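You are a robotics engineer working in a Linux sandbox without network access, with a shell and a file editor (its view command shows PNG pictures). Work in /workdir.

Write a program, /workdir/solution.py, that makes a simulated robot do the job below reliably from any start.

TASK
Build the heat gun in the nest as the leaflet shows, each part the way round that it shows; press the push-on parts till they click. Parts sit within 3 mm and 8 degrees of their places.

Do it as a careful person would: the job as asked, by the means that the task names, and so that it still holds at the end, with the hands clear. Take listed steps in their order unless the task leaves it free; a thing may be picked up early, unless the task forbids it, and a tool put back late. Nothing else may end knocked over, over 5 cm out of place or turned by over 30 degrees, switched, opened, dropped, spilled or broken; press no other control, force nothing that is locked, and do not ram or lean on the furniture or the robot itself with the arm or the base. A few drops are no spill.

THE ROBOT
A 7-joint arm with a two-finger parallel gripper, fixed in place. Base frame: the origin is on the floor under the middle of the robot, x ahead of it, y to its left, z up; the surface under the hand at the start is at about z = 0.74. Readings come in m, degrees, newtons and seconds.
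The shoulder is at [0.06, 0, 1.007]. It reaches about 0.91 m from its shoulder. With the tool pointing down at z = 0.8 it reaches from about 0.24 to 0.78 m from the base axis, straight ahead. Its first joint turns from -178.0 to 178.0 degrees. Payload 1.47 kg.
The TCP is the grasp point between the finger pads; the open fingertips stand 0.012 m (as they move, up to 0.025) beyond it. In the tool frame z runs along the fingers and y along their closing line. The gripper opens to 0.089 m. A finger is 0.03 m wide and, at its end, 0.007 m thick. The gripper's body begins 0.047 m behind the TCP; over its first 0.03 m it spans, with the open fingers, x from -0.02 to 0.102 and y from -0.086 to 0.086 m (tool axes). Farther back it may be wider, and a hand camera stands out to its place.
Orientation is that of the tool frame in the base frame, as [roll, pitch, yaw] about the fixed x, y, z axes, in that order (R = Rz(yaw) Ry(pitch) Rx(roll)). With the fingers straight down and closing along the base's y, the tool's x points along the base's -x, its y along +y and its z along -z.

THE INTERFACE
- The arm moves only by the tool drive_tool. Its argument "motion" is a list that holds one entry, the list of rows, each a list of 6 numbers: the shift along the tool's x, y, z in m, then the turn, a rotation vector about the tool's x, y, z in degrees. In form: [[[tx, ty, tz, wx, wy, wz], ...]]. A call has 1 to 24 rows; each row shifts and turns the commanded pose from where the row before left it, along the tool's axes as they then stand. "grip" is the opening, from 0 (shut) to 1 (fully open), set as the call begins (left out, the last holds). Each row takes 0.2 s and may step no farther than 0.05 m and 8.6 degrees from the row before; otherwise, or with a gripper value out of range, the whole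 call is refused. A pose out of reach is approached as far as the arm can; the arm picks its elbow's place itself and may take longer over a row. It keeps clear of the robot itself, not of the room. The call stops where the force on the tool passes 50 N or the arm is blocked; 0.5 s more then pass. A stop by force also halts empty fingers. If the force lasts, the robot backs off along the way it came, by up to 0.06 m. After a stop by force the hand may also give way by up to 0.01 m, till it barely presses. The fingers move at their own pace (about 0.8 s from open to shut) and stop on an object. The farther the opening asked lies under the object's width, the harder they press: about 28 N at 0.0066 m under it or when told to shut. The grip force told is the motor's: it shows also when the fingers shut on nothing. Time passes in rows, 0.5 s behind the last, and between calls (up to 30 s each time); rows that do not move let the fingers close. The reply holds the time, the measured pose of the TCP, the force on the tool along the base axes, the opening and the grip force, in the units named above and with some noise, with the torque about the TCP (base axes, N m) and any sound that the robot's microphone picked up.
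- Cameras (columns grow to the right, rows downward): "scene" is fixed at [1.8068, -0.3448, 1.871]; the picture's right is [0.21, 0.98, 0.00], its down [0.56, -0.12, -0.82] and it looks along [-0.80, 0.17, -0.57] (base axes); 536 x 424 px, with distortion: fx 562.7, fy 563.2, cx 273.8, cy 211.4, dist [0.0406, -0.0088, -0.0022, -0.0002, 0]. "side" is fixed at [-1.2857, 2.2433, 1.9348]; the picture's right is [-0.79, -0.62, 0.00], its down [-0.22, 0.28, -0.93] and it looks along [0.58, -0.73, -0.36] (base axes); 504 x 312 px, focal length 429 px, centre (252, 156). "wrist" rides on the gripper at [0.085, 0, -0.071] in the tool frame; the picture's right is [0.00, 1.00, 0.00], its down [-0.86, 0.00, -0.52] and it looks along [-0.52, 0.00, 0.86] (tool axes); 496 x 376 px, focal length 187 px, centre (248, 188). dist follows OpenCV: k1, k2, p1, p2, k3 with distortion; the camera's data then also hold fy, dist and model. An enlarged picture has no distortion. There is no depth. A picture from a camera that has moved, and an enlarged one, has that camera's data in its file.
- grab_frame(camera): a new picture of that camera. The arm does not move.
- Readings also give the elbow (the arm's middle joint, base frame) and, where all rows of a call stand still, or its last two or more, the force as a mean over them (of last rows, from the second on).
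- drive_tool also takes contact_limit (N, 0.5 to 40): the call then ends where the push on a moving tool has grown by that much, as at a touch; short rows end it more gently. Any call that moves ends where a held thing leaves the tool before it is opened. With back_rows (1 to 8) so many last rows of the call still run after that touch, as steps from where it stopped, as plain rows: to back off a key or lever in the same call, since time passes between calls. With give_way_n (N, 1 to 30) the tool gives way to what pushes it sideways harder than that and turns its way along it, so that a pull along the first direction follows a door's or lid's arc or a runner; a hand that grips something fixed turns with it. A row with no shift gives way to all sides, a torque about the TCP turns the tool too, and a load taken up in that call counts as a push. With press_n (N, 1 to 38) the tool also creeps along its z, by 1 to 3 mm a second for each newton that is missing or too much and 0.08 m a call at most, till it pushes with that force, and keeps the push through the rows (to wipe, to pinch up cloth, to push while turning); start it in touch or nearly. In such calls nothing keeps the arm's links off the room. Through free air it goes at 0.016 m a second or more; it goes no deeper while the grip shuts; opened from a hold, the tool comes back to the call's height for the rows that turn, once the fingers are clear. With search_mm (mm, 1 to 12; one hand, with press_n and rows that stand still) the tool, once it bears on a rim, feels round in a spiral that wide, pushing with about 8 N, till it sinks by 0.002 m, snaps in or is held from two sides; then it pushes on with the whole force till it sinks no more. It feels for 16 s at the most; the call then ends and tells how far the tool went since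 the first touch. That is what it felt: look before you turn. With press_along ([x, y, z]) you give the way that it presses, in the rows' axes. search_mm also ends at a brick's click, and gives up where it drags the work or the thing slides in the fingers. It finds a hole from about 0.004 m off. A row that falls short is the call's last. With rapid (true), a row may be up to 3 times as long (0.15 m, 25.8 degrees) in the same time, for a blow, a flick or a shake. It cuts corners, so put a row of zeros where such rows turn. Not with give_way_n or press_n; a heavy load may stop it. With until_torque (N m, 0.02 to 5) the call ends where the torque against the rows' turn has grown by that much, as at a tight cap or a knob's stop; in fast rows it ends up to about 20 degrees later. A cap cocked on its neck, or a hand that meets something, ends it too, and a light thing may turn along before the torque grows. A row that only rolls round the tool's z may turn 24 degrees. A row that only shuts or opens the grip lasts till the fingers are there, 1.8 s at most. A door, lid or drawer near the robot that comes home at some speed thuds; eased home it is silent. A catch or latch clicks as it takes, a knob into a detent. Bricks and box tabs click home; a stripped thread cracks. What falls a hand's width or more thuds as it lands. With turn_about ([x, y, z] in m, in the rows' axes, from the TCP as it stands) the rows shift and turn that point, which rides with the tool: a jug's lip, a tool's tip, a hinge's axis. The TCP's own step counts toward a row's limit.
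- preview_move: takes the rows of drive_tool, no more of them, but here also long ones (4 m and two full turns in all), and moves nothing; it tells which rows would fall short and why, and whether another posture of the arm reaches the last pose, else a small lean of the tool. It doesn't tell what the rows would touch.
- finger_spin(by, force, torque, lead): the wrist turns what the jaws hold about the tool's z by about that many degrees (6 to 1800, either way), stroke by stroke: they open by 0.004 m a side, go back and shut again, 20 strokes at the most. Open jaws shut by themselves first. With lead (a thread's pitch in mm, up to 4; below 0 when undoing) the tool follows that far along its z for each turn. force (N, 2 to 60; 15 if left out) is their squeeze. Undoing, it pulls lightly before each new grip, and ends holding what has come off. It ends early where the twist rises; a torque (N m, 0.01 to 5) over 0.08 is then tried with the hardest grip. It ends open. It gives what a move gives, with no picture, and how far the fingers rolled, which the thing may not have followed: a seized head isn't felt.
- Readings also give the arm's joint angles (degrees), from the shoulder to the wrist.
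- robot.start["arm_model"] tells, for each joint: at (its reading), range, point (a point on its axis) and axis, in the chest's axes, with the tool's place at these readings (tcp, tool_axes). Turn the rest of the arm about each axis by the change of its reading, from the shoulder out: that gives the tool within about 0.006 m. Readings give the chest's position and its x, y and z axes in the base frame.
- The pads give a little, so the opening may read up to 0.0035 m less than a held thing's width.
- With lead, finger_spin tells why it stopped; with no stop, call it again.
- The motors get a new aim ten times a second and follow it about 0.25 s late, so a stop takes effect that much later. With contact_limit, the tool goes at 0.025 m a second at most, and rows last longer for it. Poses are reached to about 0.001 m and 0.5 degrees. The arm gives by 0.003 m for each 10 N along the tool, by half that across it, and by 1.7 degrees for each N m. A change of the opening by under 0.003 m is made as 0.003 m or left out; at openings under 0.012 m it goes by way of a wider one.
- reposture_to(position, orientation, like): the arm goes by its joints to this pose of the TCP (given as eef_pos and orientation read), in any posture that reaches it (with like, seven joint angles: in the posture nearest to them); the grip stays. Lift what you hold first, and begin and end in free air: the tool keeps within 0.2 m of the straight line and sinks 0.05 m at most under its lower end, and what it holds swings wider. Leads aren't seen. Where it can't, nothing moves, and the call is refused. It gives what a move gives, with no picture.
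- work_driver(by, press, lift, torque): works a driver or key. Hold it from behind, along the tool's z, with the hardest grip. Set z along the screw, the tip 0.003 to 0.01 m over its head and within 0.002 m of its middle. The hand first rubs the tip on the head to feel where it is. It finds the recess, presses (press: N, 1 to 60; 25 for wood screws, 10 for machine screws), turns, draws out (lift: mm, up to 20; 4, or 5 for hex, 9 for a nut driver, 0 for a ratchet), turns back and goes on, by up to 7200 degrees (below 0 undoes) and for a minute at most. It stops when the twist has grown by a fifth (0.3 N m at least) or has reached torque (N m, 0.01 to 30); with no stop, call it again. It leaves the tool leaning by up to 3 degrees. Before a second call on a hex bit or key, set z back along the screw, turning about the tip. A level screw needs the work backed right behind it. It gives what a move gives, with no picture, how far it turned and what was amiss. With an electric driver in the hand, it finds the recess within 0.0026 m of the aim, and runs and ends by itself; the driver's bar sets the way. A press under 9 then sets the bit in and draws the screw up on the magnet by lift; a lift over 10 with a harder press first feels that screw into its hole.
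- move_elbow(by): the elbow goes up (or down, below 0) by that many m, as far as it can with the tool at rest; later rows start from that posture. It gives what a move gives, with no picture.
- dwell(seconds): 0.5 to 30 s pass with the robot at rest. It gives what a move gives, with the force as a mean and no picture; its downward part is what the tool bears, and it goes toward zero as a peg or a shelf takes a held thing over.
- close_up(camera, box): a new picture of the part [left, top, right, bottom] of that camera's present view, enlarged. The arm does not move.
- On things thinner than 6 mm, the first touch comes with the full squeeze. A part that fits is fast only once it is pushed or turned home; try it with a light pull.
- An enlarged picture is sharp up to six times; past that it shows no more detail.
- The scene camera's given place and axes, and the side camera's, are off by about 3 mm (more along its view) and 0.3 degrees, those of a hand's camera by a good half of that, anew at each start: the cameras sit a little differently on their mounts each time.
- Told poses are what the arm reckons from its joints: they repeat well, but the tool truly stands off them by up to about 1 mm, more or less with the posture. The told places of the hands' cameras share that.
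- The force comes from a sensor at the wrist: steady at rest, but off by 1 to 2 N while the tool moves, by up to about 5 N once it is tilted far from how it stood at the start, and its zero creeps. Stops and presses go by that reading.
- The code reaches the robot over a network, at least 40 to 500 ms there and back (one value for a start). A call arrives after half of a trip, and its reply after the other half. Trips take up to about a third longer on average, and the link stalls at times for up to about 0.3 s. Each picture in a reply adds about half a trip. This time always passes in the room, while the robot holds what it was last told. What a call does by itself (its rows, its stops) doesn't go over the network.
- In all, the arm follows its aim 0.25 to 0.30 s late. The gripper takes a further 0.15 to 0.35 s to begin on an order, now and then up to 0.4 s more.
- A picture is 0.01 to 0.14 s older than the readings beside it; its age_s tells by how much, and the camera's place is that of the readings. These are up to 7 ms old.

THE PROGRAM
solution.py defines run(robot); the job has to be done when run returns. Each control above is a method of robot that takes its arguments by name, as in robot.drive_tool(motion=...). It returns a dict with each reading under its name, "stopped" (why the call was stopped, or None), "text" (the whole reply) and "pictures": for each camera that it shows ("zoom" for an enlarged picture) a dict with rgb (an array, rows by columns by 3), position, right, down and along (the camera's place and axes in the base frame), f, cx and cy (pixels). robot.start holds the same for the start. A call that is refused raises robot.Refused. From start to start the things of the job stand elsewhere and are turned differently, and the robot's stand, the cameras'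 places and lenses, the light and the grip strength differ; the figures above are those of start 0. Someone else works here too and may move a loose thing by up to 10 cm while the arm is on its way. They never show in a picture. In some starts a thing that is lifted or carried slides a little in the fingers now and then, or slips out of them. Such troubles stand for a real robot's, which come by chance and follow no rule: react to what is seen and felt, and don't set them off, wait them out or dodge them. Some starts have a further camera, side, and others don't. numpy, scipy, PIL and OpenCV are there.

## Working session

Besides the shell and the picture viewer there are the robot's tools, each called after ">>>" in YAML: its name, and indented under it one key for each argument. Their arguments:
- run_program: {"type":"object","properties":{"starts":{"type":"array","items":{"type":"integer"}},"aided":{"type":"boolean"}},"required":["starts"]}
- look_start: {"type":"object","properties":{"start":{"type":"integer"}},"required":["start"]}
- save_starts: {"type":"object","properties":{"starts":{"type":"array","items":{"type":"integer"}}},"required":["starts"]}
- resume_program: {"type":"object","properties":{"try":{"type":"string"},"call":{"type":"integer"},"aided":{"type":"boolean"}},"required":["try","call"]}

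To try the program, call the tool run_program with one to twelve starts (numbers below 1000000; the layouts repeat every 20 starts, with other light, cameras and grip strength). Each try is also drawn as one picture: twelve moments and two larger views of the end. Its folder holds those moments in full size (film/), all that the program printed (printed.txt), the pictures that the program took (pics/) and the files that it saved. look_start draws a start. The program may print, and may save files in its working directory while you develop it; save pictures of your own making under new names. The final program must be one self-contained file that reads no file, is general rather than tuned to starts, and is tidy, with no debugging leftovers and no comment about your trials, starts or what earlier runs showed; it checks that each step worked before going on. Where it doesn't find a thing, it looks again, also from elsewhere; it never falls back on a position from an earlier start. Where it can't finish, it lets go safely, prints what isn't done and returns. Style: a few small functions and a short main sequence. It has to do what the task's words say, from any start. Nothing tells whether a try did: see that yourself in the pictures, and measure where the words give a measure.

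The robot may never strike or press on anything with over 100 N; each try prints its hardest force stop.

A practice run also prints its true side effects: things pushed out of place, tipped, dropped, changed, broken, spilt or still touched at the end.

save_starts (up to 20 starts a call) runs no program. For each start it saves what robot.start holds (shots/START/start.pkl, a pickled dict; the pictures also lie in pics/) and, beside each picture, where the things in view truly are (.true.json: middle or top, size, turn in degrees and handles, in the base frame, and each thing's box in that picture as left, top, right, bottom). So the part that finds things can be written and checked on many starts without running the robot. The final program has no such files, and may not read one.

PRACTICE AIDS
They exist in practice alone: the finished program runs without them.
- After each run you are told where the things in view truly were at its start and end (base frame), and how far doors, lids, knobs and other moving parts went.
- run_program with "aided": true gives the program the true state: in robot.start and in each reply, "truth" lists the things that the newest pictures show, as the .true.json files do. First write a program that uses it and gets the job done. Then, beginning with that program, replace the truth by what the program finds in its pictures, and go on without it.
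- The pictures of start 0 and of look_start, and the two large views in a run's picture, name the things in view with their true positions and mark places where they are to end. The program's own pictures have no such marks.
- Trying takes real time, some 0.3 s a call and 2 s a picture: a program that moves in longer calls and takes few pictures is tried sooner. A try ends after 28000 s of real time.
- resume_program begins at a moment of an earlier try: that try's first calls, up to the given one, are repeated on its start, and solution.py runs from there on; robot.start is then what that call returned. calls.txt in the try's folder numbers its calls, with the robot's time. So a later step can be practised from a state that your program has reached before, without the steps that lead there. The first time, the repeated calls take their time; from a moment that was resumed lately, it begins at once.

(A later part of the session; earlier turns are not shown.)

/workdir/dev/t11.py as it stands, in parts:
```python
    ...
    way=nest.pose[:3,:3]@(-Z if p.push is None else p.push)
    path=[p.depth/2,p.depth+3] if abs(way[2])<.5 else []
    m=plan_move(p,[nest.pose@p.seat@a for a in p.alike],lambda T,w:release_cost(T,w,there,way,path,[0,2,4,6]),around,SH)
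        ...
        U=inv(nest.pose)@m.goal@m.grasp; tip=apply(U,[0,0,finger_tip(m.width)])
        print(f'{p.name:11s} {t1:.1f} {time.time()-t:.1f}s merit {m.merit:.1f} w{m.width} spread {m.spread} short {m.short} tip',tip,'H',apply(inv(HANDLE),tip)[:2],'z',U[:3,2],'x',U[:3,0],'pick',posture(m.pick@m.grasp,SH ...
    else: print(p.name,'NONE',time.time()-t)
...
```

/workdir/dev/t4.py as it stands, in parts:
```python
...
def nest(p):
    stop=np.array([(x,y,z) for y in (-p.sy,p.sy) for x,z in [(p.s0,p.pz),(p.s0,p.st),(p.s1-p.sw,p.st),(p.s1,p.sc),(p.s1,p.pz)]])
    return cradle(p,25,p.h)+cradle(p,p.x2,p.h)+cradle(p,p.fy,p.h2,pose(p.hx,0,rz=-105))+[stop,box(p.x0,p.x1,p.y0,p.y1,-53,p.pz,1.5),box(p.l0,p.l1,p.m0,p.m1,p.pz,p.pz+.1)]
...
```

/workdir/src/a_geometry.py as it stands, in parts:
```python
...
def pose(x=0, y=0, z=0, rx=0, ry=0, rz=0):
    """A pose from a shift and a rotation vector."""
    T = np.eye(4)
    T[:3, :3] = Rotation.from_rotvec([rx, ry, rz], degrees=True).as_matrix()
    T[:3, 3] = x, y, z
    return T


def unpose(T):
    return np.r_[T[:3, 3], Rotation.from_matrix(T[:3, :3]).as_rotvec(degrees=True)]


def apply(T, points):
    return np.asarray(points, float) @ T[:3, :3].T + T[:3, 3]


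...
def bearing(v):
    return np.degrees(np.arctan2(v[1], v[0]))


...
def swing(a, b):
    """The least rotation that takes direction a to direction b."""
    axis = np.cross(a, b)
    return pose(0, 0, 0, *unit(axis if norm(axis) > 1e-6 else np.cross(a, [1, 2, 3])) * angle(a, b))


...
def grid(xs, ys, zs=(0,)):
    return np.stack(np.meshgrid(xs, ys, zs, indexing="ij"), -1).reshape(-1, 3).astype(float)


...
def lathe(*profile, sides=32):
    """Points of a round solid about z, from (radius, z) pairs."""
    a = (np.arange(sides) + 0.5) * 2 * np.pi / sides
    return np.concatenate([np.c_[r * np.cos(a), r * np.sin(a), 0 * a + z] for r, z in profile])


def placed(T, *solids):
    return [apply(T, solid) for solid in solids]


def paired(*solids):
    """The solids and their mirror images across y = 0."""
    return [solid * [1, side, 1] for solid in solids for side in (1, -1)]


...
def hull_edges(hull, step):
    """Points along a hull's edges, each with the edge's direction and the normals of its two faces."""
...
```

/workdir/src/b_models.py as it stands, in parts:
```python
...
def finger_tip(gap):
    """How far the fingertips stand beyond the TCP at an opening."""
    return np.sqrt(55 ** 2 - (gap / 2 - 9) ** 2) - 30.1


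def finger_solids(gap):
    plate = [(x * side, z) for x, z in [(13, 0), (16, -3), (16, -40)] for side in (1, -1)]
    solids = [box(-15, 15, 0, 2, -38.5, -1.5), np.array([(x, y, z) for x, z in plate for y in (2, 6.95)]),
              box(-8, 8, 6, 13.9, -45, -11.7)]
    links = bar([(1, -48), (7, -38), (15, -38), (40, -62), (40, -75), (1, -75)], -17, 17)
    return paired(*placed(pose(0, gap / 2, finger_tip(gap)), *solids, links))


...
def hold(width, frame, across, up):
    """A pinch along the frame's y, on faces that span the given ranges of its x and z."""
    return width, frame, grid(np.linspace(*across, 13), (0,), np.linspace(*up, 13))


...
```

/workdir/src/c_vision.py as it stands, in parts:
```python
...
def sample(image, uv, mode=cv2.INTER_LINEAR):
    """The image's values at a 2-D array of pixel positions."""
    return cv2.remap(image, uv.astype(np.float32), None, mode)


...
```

View /workdir/start0/pics/000_scene.png

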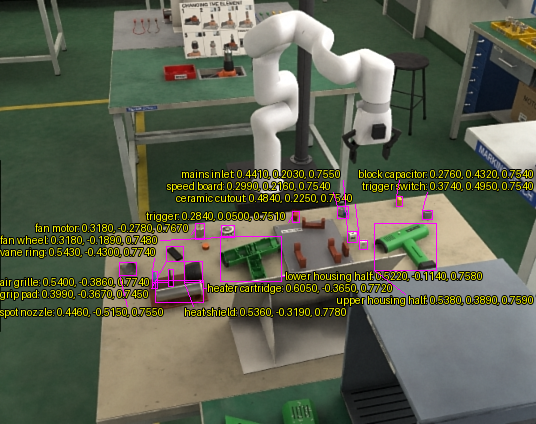

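View /workdir/v/leaf0.png

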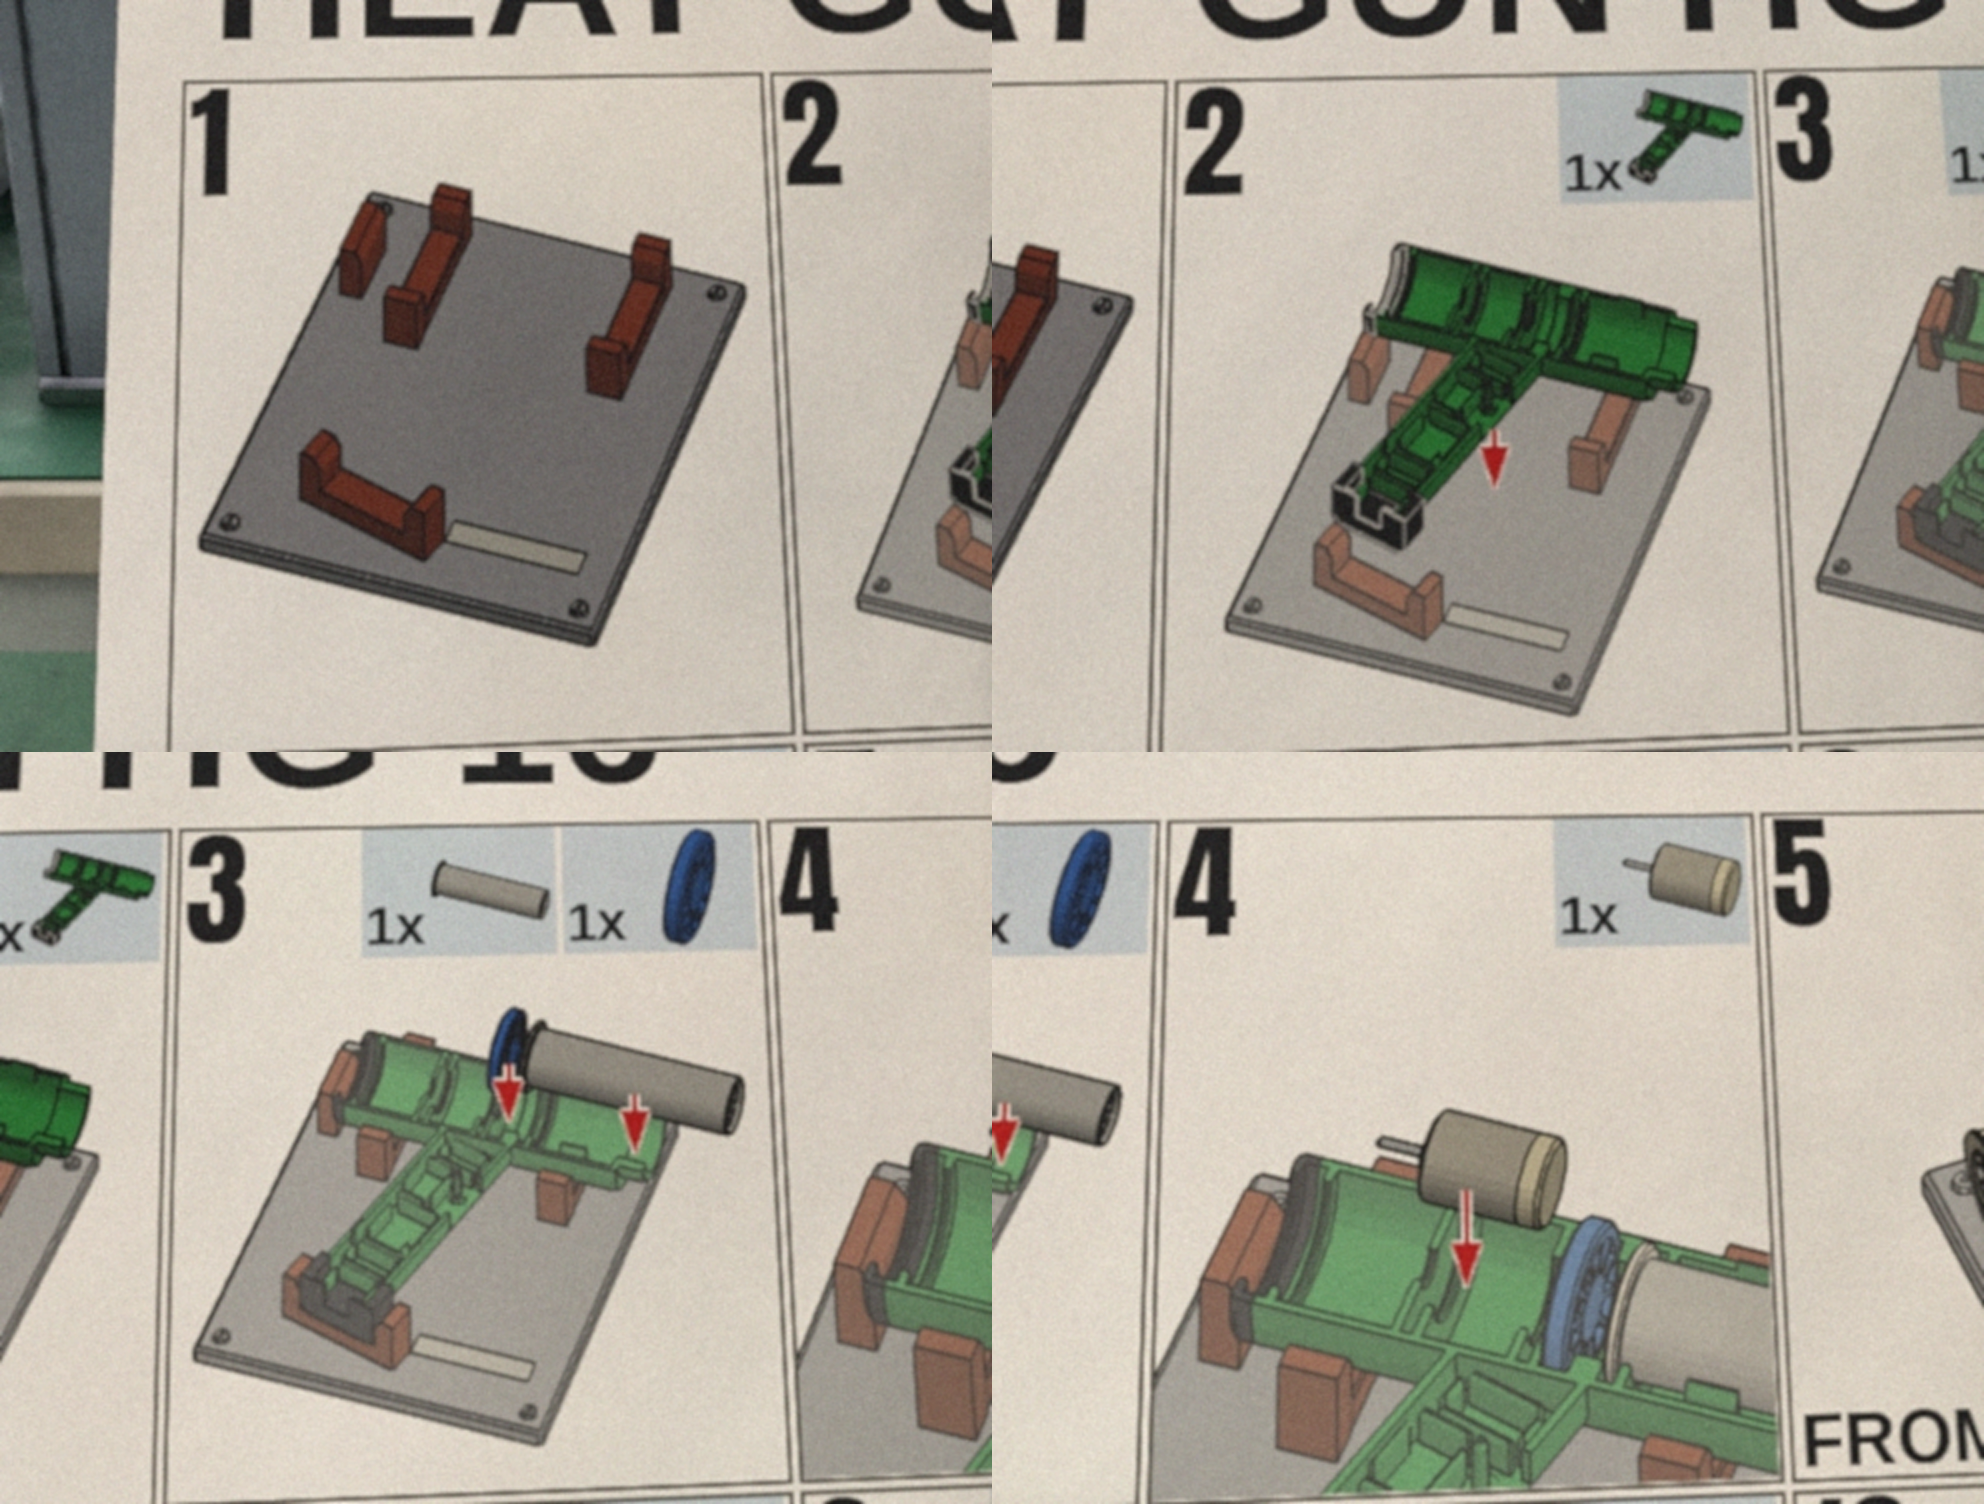

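View /workdir/v/leaf1.png

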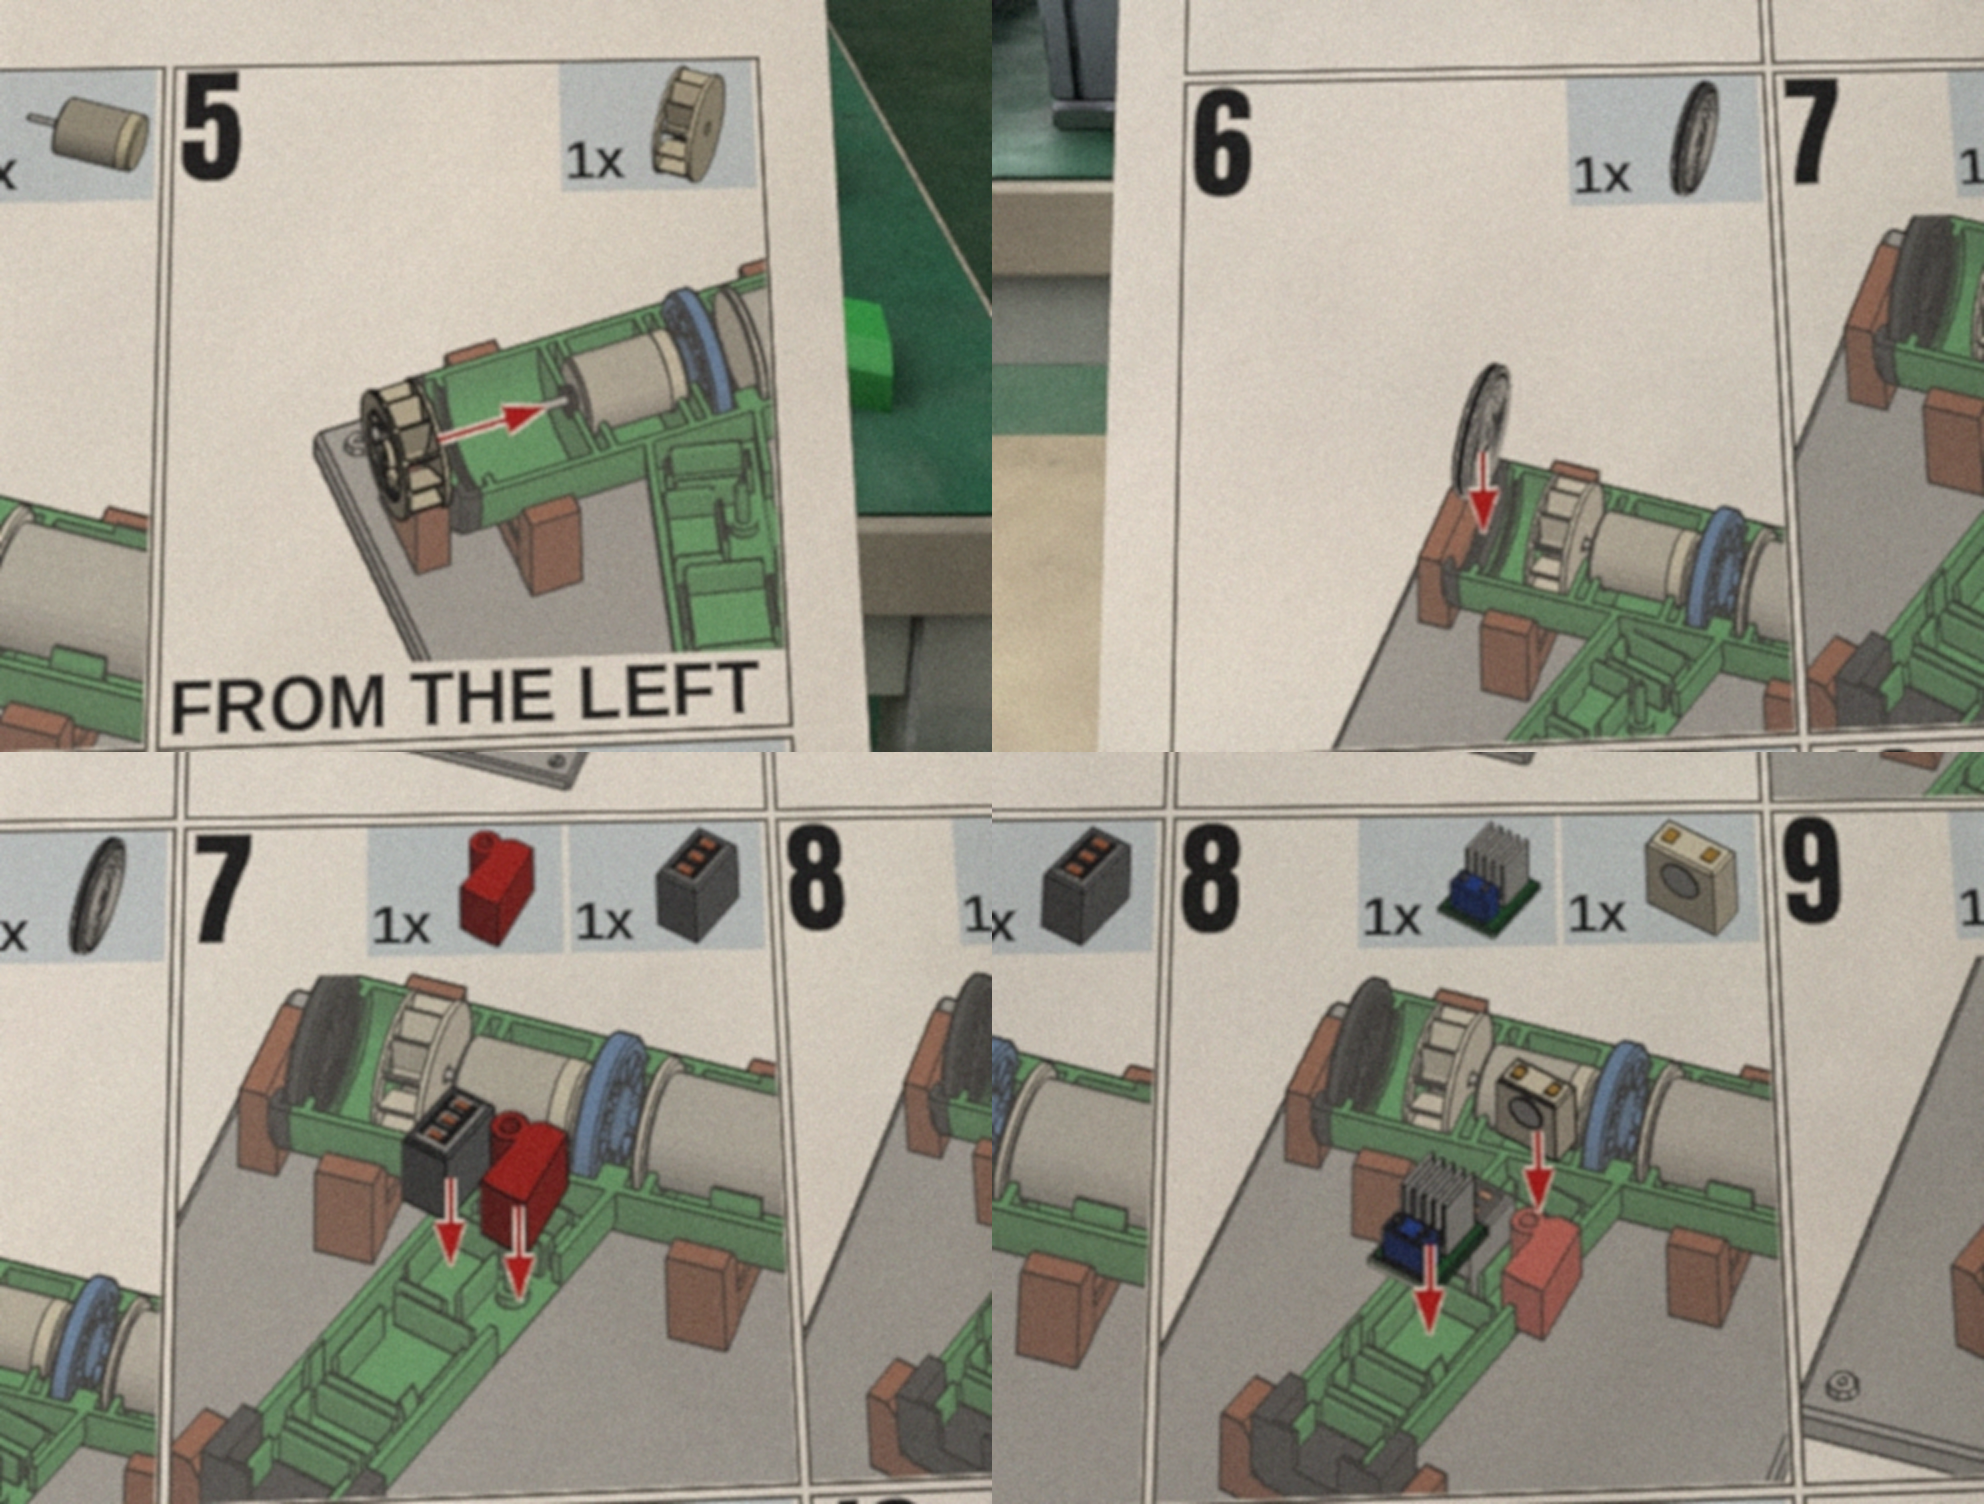

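View /workdir/v/leaf2.png

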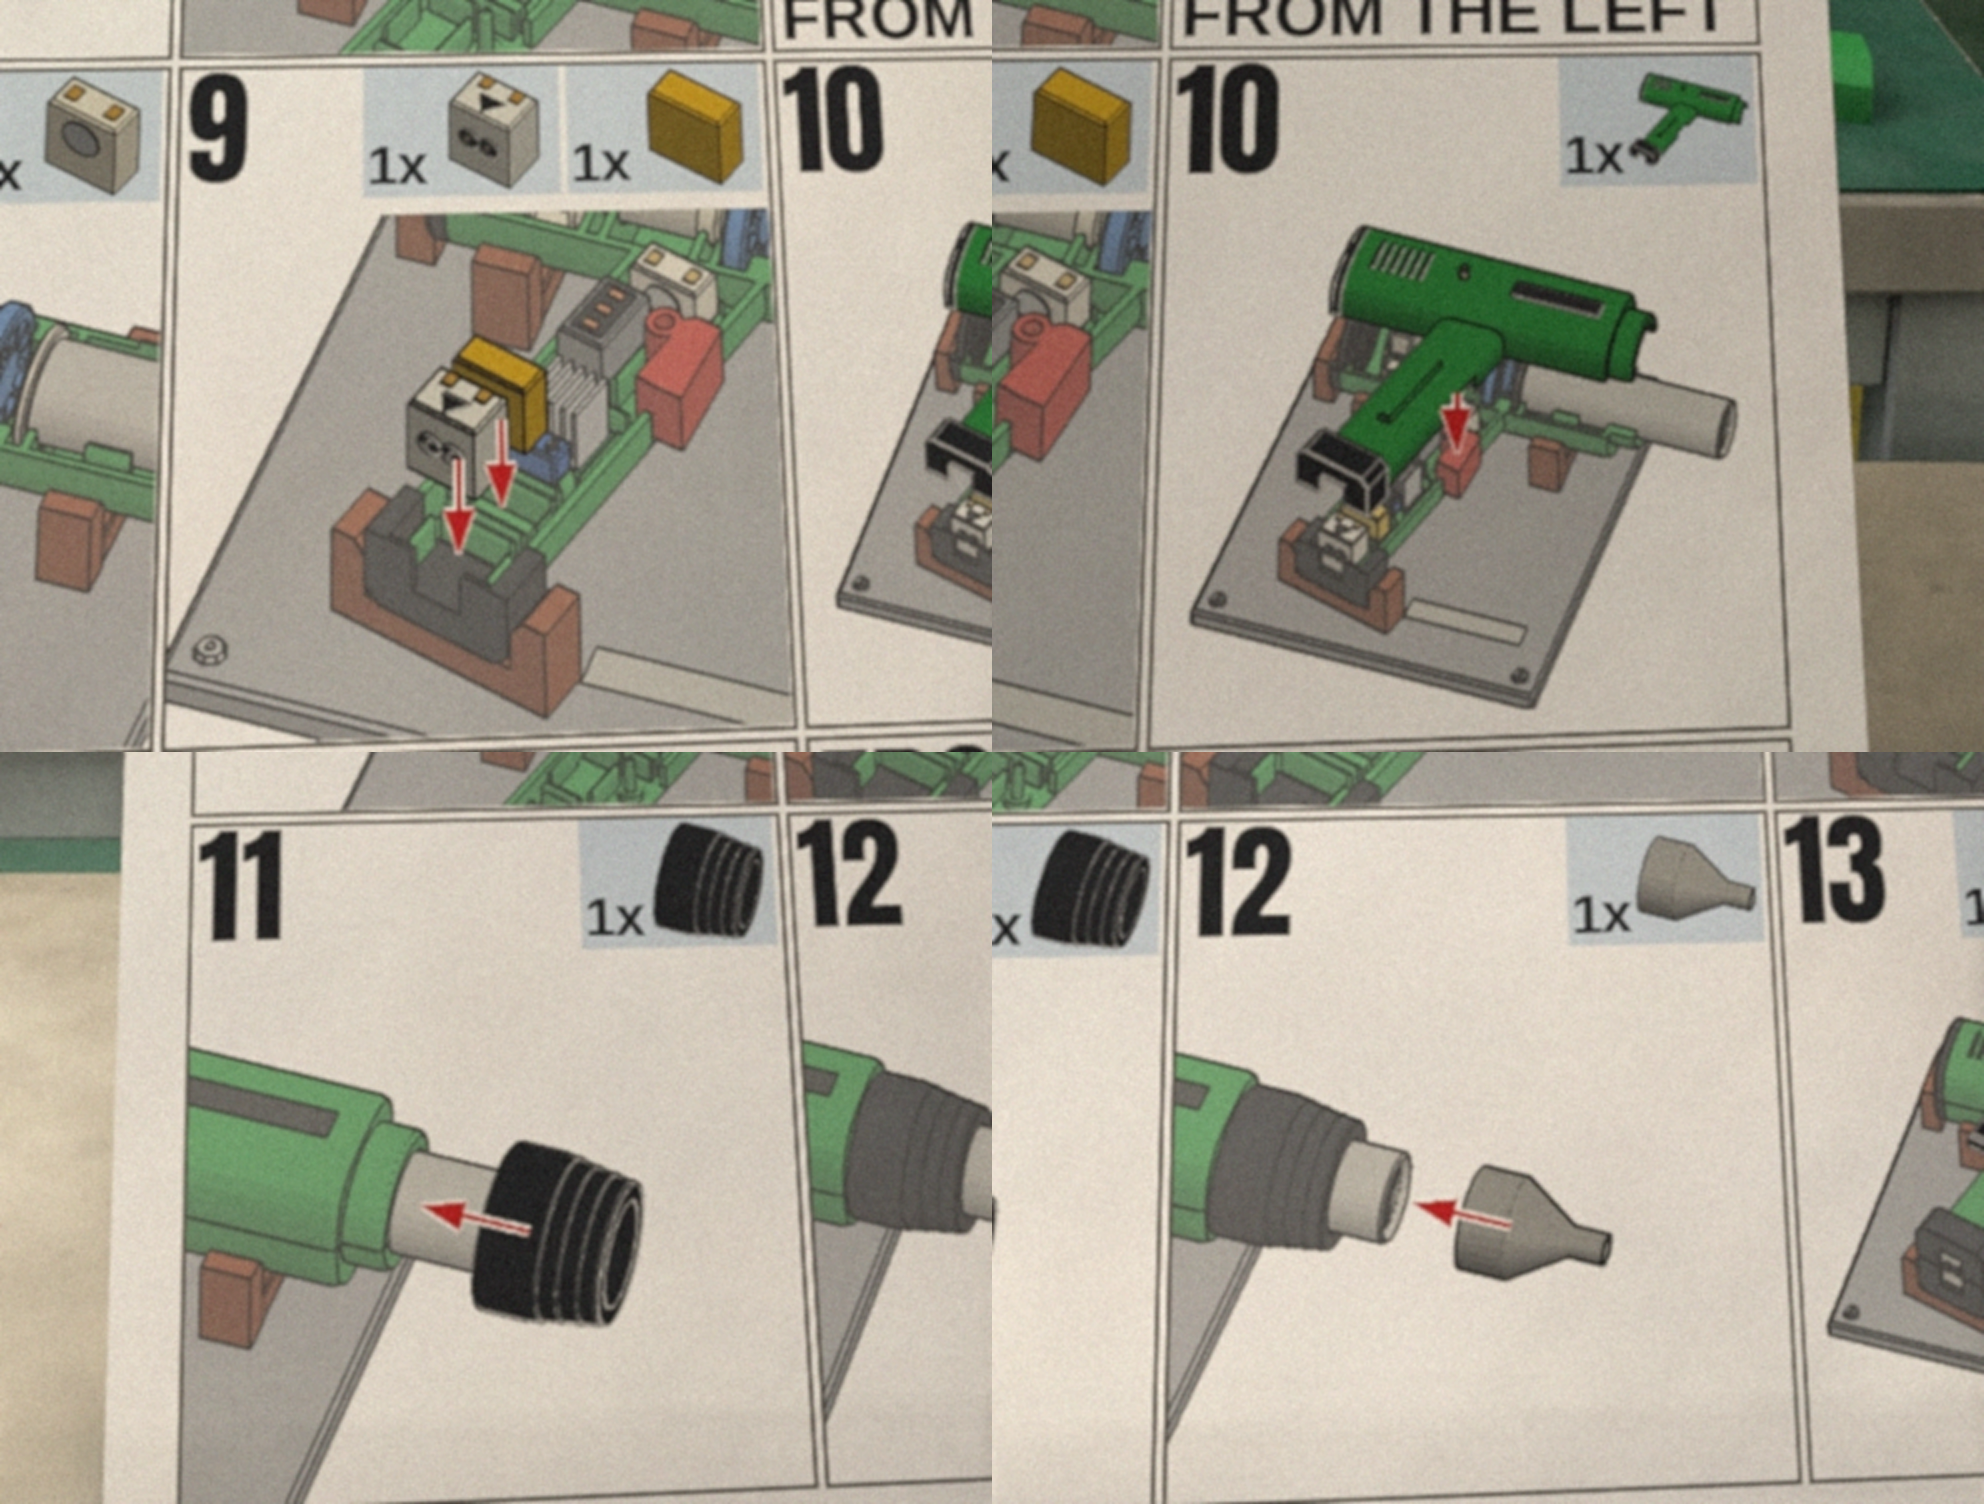

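View /workdir/v/leaf3.png

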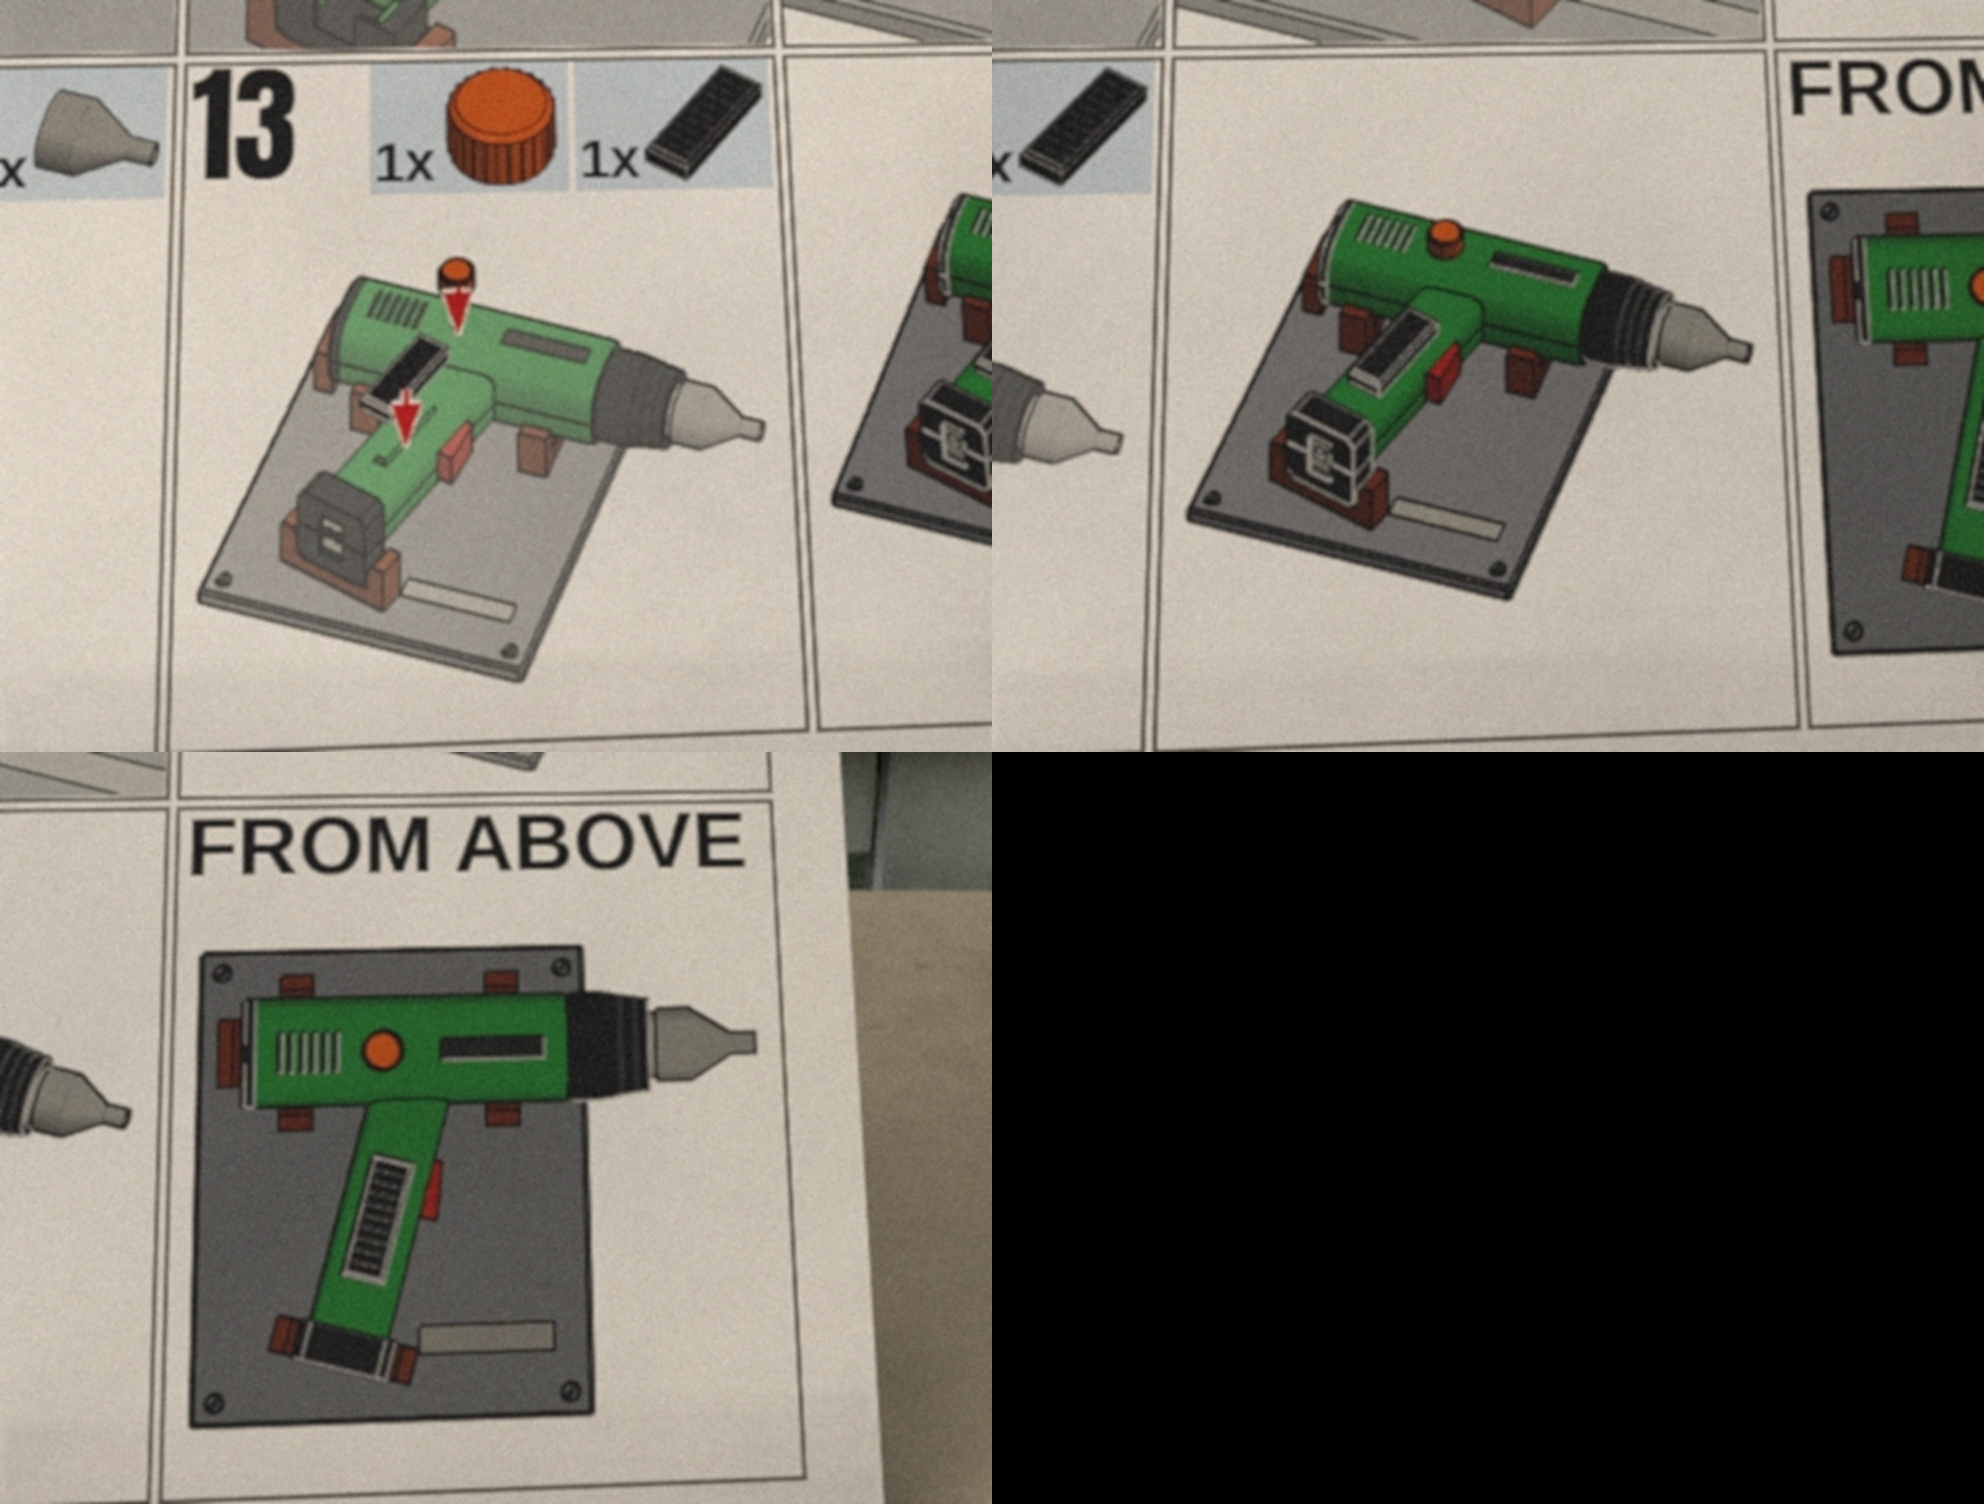

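```bash
cd /workdir && cat > src/d_planning.py <<'E'


# ---------------------------------------------------------------- planning

DOWN = pose(rx=180)
MARGINS = np.array([0.5, 1, 2, 4, 7])
Move = namedtuple("Move", "merit source grasp width spread goal short")


def skeleton(solid, step):
    """Points along a convex solid's edges."""
    return np.r_[solid, [edge[0] for edge in hull_edges(ConvexHull(solid), step)]]


FINGER = np.concatenate([skeleton(solid, step) for solid, step in zip(finger_solids(0)[::2], (3, 2.2, 4, 9))]) - finger_tip(0) * Z
BODY = np.r_[grid(np.linspace(-22, 22, 7), np.linspace(-52, 52, 11), (-44,)),
             skeleton(np.r_[box(-22, 22, -52, 52, -50, -44), box(-36, 36, -58, 58, -120, -110)], 20),
             skeleton(lathe((48, -110), (52, -290), sides=8), 30), skeleton(box(68, 112, -20, 20, -108, -58), 12),
             skeleton(box(30, 80, -9, 9, -125, -85), 20)]


def hand(gap):
    """Points on the hand at an opening, in the tool's frame."""
    return np.concatenate([*paired(FINGER + [0, gap / 2, finger_tip(gap)]), BODY])


def open_gap(width, spread):
    return max(width + 2 * spread, 12.6)


class Relief:
    """A height map of the things around a place, in layers that are widened by each of MARGINS."""
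    CELL, SIZE = 0.5, 1200

    def __init__(self, place, floor, things):
        self.corner = place[:2] - self.CELL * self.SIZE / 2
        height, layers = np.full((self.SIZE, self.SIZE), floor, np.float32), []
        for shape, T in things:
            for solid, planes in zip(placed(T, *shape.solids), shape.faces):
                self.add(height, solid, planes @ inv(T))
        for cells in np.diff(np.r_[0, MARGINS]) / self.CELL:
            height = cv2.dilate(height, cv2.getStructuringElement(cv2.MORPH_ELLIPSE, (2 * int(cells) + 1,) * 2))
            layers.append(height)
        self.layers = np.array(layers)

    def add(self, height, solid, planes):
        cells = np.clip((solid[:, :2] - self.corner) / self.CELL + 0.5, 0, self.SIZE - 1).astype(int)
        (i0, j0), (i1, j1) = cells.min(0), cells.max(0) + 1
        x, y = self.corner[0] + self.CELL * np.arange(i0, i1)[:, None], self.corner[1] + self.CELL * np.arange(j0, j1)
        top, bottom = np.inf, -np.inf
        for a, b, c, d in planes:
            if c > -1e-4:
                top = np.minimum(top, -(a * x + b * y + d) / max(c, 1e-4))
            else:
                bottom = np.maximum(bottom, -(a * x + b * y + d) / c)
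        height[i0:i1, j0:j1] = np.maximum(height[i0:i1, j0:j1], np.where(top >= bottom, top, 0))

    def overlap(self, tool, points, shifts=np.zeros((1, 3))):
        """How deep the tool's points sink into each layer (columns), for each shift along the tool's axes (rows)."""
        points, shifts = apply(tool, points), shifts @ tool[:3, :3].T
        points = points[points[:, 2] + shifts[:, 2].min() < self.layers[-1, ::4, ::4].max() + 5]
        if not len(points):
            return np.full((len(shifts), len(MARGINS)), -5.0)
        cells = ((points[:, 1::-1] - self.corner[::-1]) / self.CELL).astype(np.float32) + (shifts[:, None, 1::-1] / self.CELL).astype(np.float32)
        heights = [(sample(layer, cells, cv2.INTER_NEAREST) - points[:, 2].astype(np.float32)).max(1) for layer in self.layers]
        return np.transpose(heights) - shifts[:, 2:]


def posture(tool, shoulder):
    """The tool's lean (two rotation-vector parts) and its twist, both seen from the shoulder's bearing."""
    local = pose(rz=-bearing(tool[:3, 3] - shoulder)) @ tool @ DOWN
    lean = swing(Z, local[:3, 2])
    return np.r_[unpose(lean)[3:5], bearing((inv(lean) @ local)[:3, 0])]


def from_posture(place, lean_and_twist, shoulder):
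    rx, ry, twist = lean_and_twist
    return pose(*place, rz=bearing(place - shoulder)) @ pose(rx=rx, ry=ry) @ pose(rz=twist) @ DOWN


def strain(tool, shoulder):
    """How awkward a tool pose is for the arm; infinite if it is out of reach."""
    along, wrist = tool[:3, 2], apply(tool, [0, 0, -247]) - shoulder
    stretch = np.hypot(wrist @ along, norm(np.cross(wrist, along)) - 76)
    if along[2] > -0.42 or stretch > 638 or norm(wrist[:2]) < 185:
        return np.inf
    sideways, outward, twist = posture(tool, shoulder)
    if abs(twist) > 168 - 0.6 * abs(sideways):
        return np.inf
    return 0.06 * np.hypot(sideways, outward) + 0.003 * abs(twist) + 0.03 * max(0, stretch - 600)


def pinches(part, width, turned, patch):
    """The shifts that bring a tool, turned like this, over a hold's faces, and how well each would hold."""
    points, centre, tip = apply(inv(turned), patch), apply(inv(turned), part.shape.centre), finger_tip(width)
    x, z = points[:, 0], points[:, 2]
    reach = (np.ptp(x) + 22) // 4
    shifts = grid(x.mean() + 2 * np.arange(-reach, reach + 1), (0,), z.min() - tip + np.r_[5:18:1.0, 18:32:2.0])
    across, behind = 15 - np.abs(x - shifts[:, :1]), tip - 1.5 + shifts[:, 2:] - z
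    depth = np.minimum(np.minimum(across, behind), np.minimum(37 - behind, (across + behind - 2) * 0.7))
    touch = (depth > 0.3) / np.maximum((depth > 0.3).sum(1, keepdims=True), 1)
    middle = touch @ points
    span = np.sqrt(12 * np.maximum(touch @ (points ** 2).sum(1) - (middle ** 2).sum(1), 0))
    quality = (np.minimum(depth.max(1), 10) + 0.3 * np.minimum(span, 22)
               - 0.04 * norm(middle - centre, axis=1) - 0.03 * np.abs(middle[:, 0] - shifts[:, 0]))
    return shifts[depth.max(1) > 3], quality[depth.max(1) > 3]


def pick_cost(relief, tool, width, shifts):
    """For each shift, the cost of closing the fingers there, and how far they can stand off the part before."""
    shut, spreads = relief.overlap(tool, hand(width), shifts), np.array([6, 2.5])
    costs = np.array([np.where(np.maximum(shut, relief.overlap(tool, hand(open_gap(width, spread)), shifts)) < -1.2,
                               5 / MARGINS + 3 / spread, np.inf).min(1) for spread in spreads])
    return costs.min(0), spreads[costs.argmin(0)]


def release_cost(relief, tool, width, shifts, path, drop):
    """For each shift, the cost of coming in by the path and letting go at most `drop` higher, and how much higher."""
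    states = [(tool, open_gap(width, 2)), (tool, width), *[(pose(*offset) @ tool, width) for offset in path]]
    short = np.maximum(np.max([relief.overlap(T, hand(gap), shifts) for T, gap in states], axis=0) + 0.8, 0)
    costs = np.where(short <= drop, 0.7 * short + 2.5 / MARGINS, np.inf)
    return costs.min(1), short[np.arange(len(short)), costs.argmin(1)]


def plan_move(part, goals, here, there, shoulder, path=(), drop=0):
    """The best grasp that takes a part from where it is to one of the goals, given the reliefs at both ends."""
    def options(poses, tool):
        costs = [(strain(T @ tool, shoulder) + 8 * abs(T[2] @ tool[:, 1]), i) for i, T in enumerate(poses)
                 if T[2] @ tool[:, 2] < -0.42 and abs(T[2] @ tool[:, 1]) < 0.3]
        return [(cost, poses[i]) for cost, i in sorted(costs) if cost < np.inf]

    own, best = Relief(part.centre, 0, [(part.shape, part.pose)]), Move(-np.inf, *[None] * 6)
    sources, ways = [part.pose @ T for T in part.alike], []
    for (width, frame, patch), tilt, flip in product(part.holds, range(0, 360, 10), (0, 180)):
        turned = frame @ pose(ry=tilt) @ pose(rz=flip)
        middle = turned @ pose(*apply(inv(turned) @ frame, patch.mean(0)))
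        ends = options(goals, middle)
        starts = ends and options(sources, middle)
        if starts:
            ways.append((starts[0][0] + ends[0][0], width, turned, apply(frame, patch), starts, ends))
    for least, width, turned, patch, starts, ends in sorted(ways, key=lambda way: way[0]):
        shifts, quality = pinches(part, width, turned, patch)
        for (end, goal), (start, source) in product(ends[:3], starts[::len(starts) // 13 + 1]):
            keep = np.flatnonzero(quality - start - end - 2 > best.merit)
            if len(keep):
                keep = keep[own.overlap(source @ turned, hand(width + 3), shifts[keep])[:, 0] < -0.8]
            if len(keep):
                cost, short = release_cost(there, goal @ turned, width, shifts[keep], path, drop)
                merit = quality[keep] - start - end - cost
                good = merit - 1.5 > best.merit
                keep, merit, short = keep[good], merit[good], short[good]
            if len(keep):
                cost, spread = pick_cost(here, source @ turned, width, shifts[keep])
                i = np.argmax(merit - cost)
                move = Move(merit[i] - cost[i], source, turned @ pose(*shifts[keep[i]]), width, spread[i], goal, short[i])
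                if move.merit > best.merit and max(strain(T @ move.grasp, shoulder) for T in (source, goal)) < np.inf:
                    best = move
    return best if best.width else None
E
python - <<'E'
import re
s=open('/workdir/dev/t11.py').read()
a=s.index("    path=[p.depth"); b=s.index("    if m:")
s=s[:a]+"""    path=[-way*p.depth/2,-way*(p.depth+3)] if abs(way[2])<.5 else []
    m=plan_move(p,[nest.pose@p.seat@a for a in p.alike],around,there,SH,path,0 if p.push is not None else 6)
"""+s[b:]
s=s.replace("m.pick@","m.source@").replace(",release_cost(m.goal@m.grasp,m.width,there,way,path,[m.short])[0])",",there.overlap(m.goal@m.grasp,hand(m.width+4)))").replace("short {m.short}","short {m.short:.1f}")
open('/workdir/dev/t11.py','w').write(s)
E
cd dev && timeout 300 python -u t11.py
```

```text
1059 327
lower half  0.2 0.4s merit 14.4 w42 spread 6.0 short 0.0 tip [ 81.25 -55.06 -12.  ] H [  0. -57.] z [ 0.  0. -1.] x [0.26 0.97 0.  ] pick [-0.  0.  2.] [[-29.49 -29.49 -29.49 -29.49 -29.49]]
heater      0.2 2.6s merit 7.6 w34.9 spread 6.0 short 0.0 tip [212.25   0.    -6.  ] H [112.29  30.09] z [ 0.  0. -1.] x [1. 0. 0.] pick [ -0.   0. -48.] [[-47.35 -47.35 -47.35 -47.35 -32.4 ]]
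vane ring   0.1 13.6s merit 11.6 w8 spread 6.0 short 0.2 tip [ 98.15 -16.     9.32] H [  6.22 -14.9 ] z [ 0. -0. -1.] x [ 0.  1. -0.] pick [-0.  0. 49.] [[-0.81 -0.61 12.15 12.22 12.22]]
motor       0.1 6.7s merit 2.4 w27.8 spread 6.0 short 4.8 tip [82.16 -0.    0.77] H [-13.37  -3.58] z [ 0.87  0.   -0.5 ] x [-0.5  -0.   -0.87] pick [  3. -30.   6.] [[ 3.91  3.91  3.91 11.47 11.47]]
fan wheel   0.1 46.8s merit 9.6 w16 spread 6.0 short 0.0 tip [39. -0. 15.] H [-55.06 -14.75] z [ 0.  0. -1.] x [-0.  1.  0.] pick [-0.  0. 25.] [[-1.17 -1.17 -1.17 -1.17 -1.17]]
air grille  0.1 1.0s merit 14.2 w6 spread 6.0 short 0.0 tip [ 6.65  0.   -4.68] H [-86.31 -23.13] z [-0.  0. -1.] x [0. 1. 0.] pick [-0.  0. 45.] [[-2.14 -2.14 -2.14 -2.14 15.55]]
trigger     0.2 0.3s merit 11.1 w30.2 spread 6.0 short 1.3 tip [106.39 -75.05  -0.5 ] H [ 29.46 -69.8 ] z [ 0. -0. -1.] x [-0.97  0.26 -0.  ] pick [ 0. -0. 10.] [[0.19 0.19 0.19 0.19 0.19]]
switch      0.2 0.6s merit 12.3 w26 spread 6.0 short 1.2 tip [ 64.62 -63.03  -0.5 ] H [-14. -69.] z [ 0. -0. -1.] x [-0.97  0.26 -0.  ] pick [-0.  0.  6.] [[ 0.27  0.27  0.27  0.27 10.32]]
board       0.1 0.2s merit 9.8 w18.1 spread 6.0 short 2.0 tip [  69.02 -100.69    0.98] H [   0.   -104.25] z [-0.04 -0.17 -0.98] x [-0.25 -0.95  0.17] pick [ -4.  -9. -22.] [[ 1.19  1.19  1.19 10.31 12.74]]
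cutout      0.1 2.6s merit 6.8 w24 spread 6.0 short 1.3 tip [ 86.4  -35.84  -0.5 ] H [  0.  -37.1] z [ 0.  0. -1.] x [0.26 0.97 0.  ] pick [-0.  0. 66.] [[ 0.35  0.35  8.85 10.35 14.93]]
inlet       0.1 0.3s merit 14.3 w17 spread 6.0 short 0.3 tip [  55.29 -151.94    0.5 ] H [   0.  -157.3] z [ 0. -0. -1.] x [-0.97  0.26 -0.  ] pick [ -0.   0. -67.] [[-3.78 -3.52 -3.52 -2.02 -0.52]]
capacitor   0.1 3.2s merit 5.2 w26 spread 6.0 short 1.3 tip [  57.85 -142.38   -0.5 ] H [   0.  -147.4] z [ 0.  0. -1.] x [0.26 0.97 0.  ] pick [-0.  0. 57.] [[ 0.32  0.32  0.32 12.32 13.82]]
upper half  0.2 0.7s merit 6.9 w58 spread 6.0 short 0.0 tip [43.5  0.   2. ] H [-50.71 -13.59] z [ 0.  0. -1.] x [1. 0. 0.] pick [-0.  0. 47.] [[-9.83 -9.83 -4.33 -2.83 -2.83]]
heat shield 0.1 0.5s merit 10.8 w57.0 spread 6.0 short 0.0 tip [192.75   0.   -12.  ] H [93.45 25.04] z [ 0.  0. -1.] x [1. 0. 0.] pick [ -0.   0. -50.] [[-24.33 -24.33 -24.33 -24.33  29.97]]
nozzle      0.1 0.5s merit 10.6 w39.6 spread 6.0 short 0.0 tip [237.   0. -12.] H [136.2   36.49] z [ 0.  0. -1.] x [1. 0. 0.] pick [ 18.  11. -59.] [[-30.86 -30.78 -26.88  22.63  28.12]]
knob        0.1 0.7s merit 10.8 w22 spread 6.0 short 0.0 tip [75.2  0.  31.5] H [-20.09  -5.38] z [-0.  0. -1.] x [-0.26  0.97  0.  ] pick [-0.  0.  4.] [[-2.61 -2.51 -2.51 -2.51 -2.51]]
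grip pad    0.1 0.7s merit 10.3 w23 spread 6.0 short 0.0 tip [ 72.5  -87.71  23.  ] H [  0.  -90.8] z [-0. -0. -1.] x [ 0.26  0.97 -0.  ] pick [-0.  0. 23.] [[-3.66 -3.42 -2.86 -2.12 -1.63]]
```

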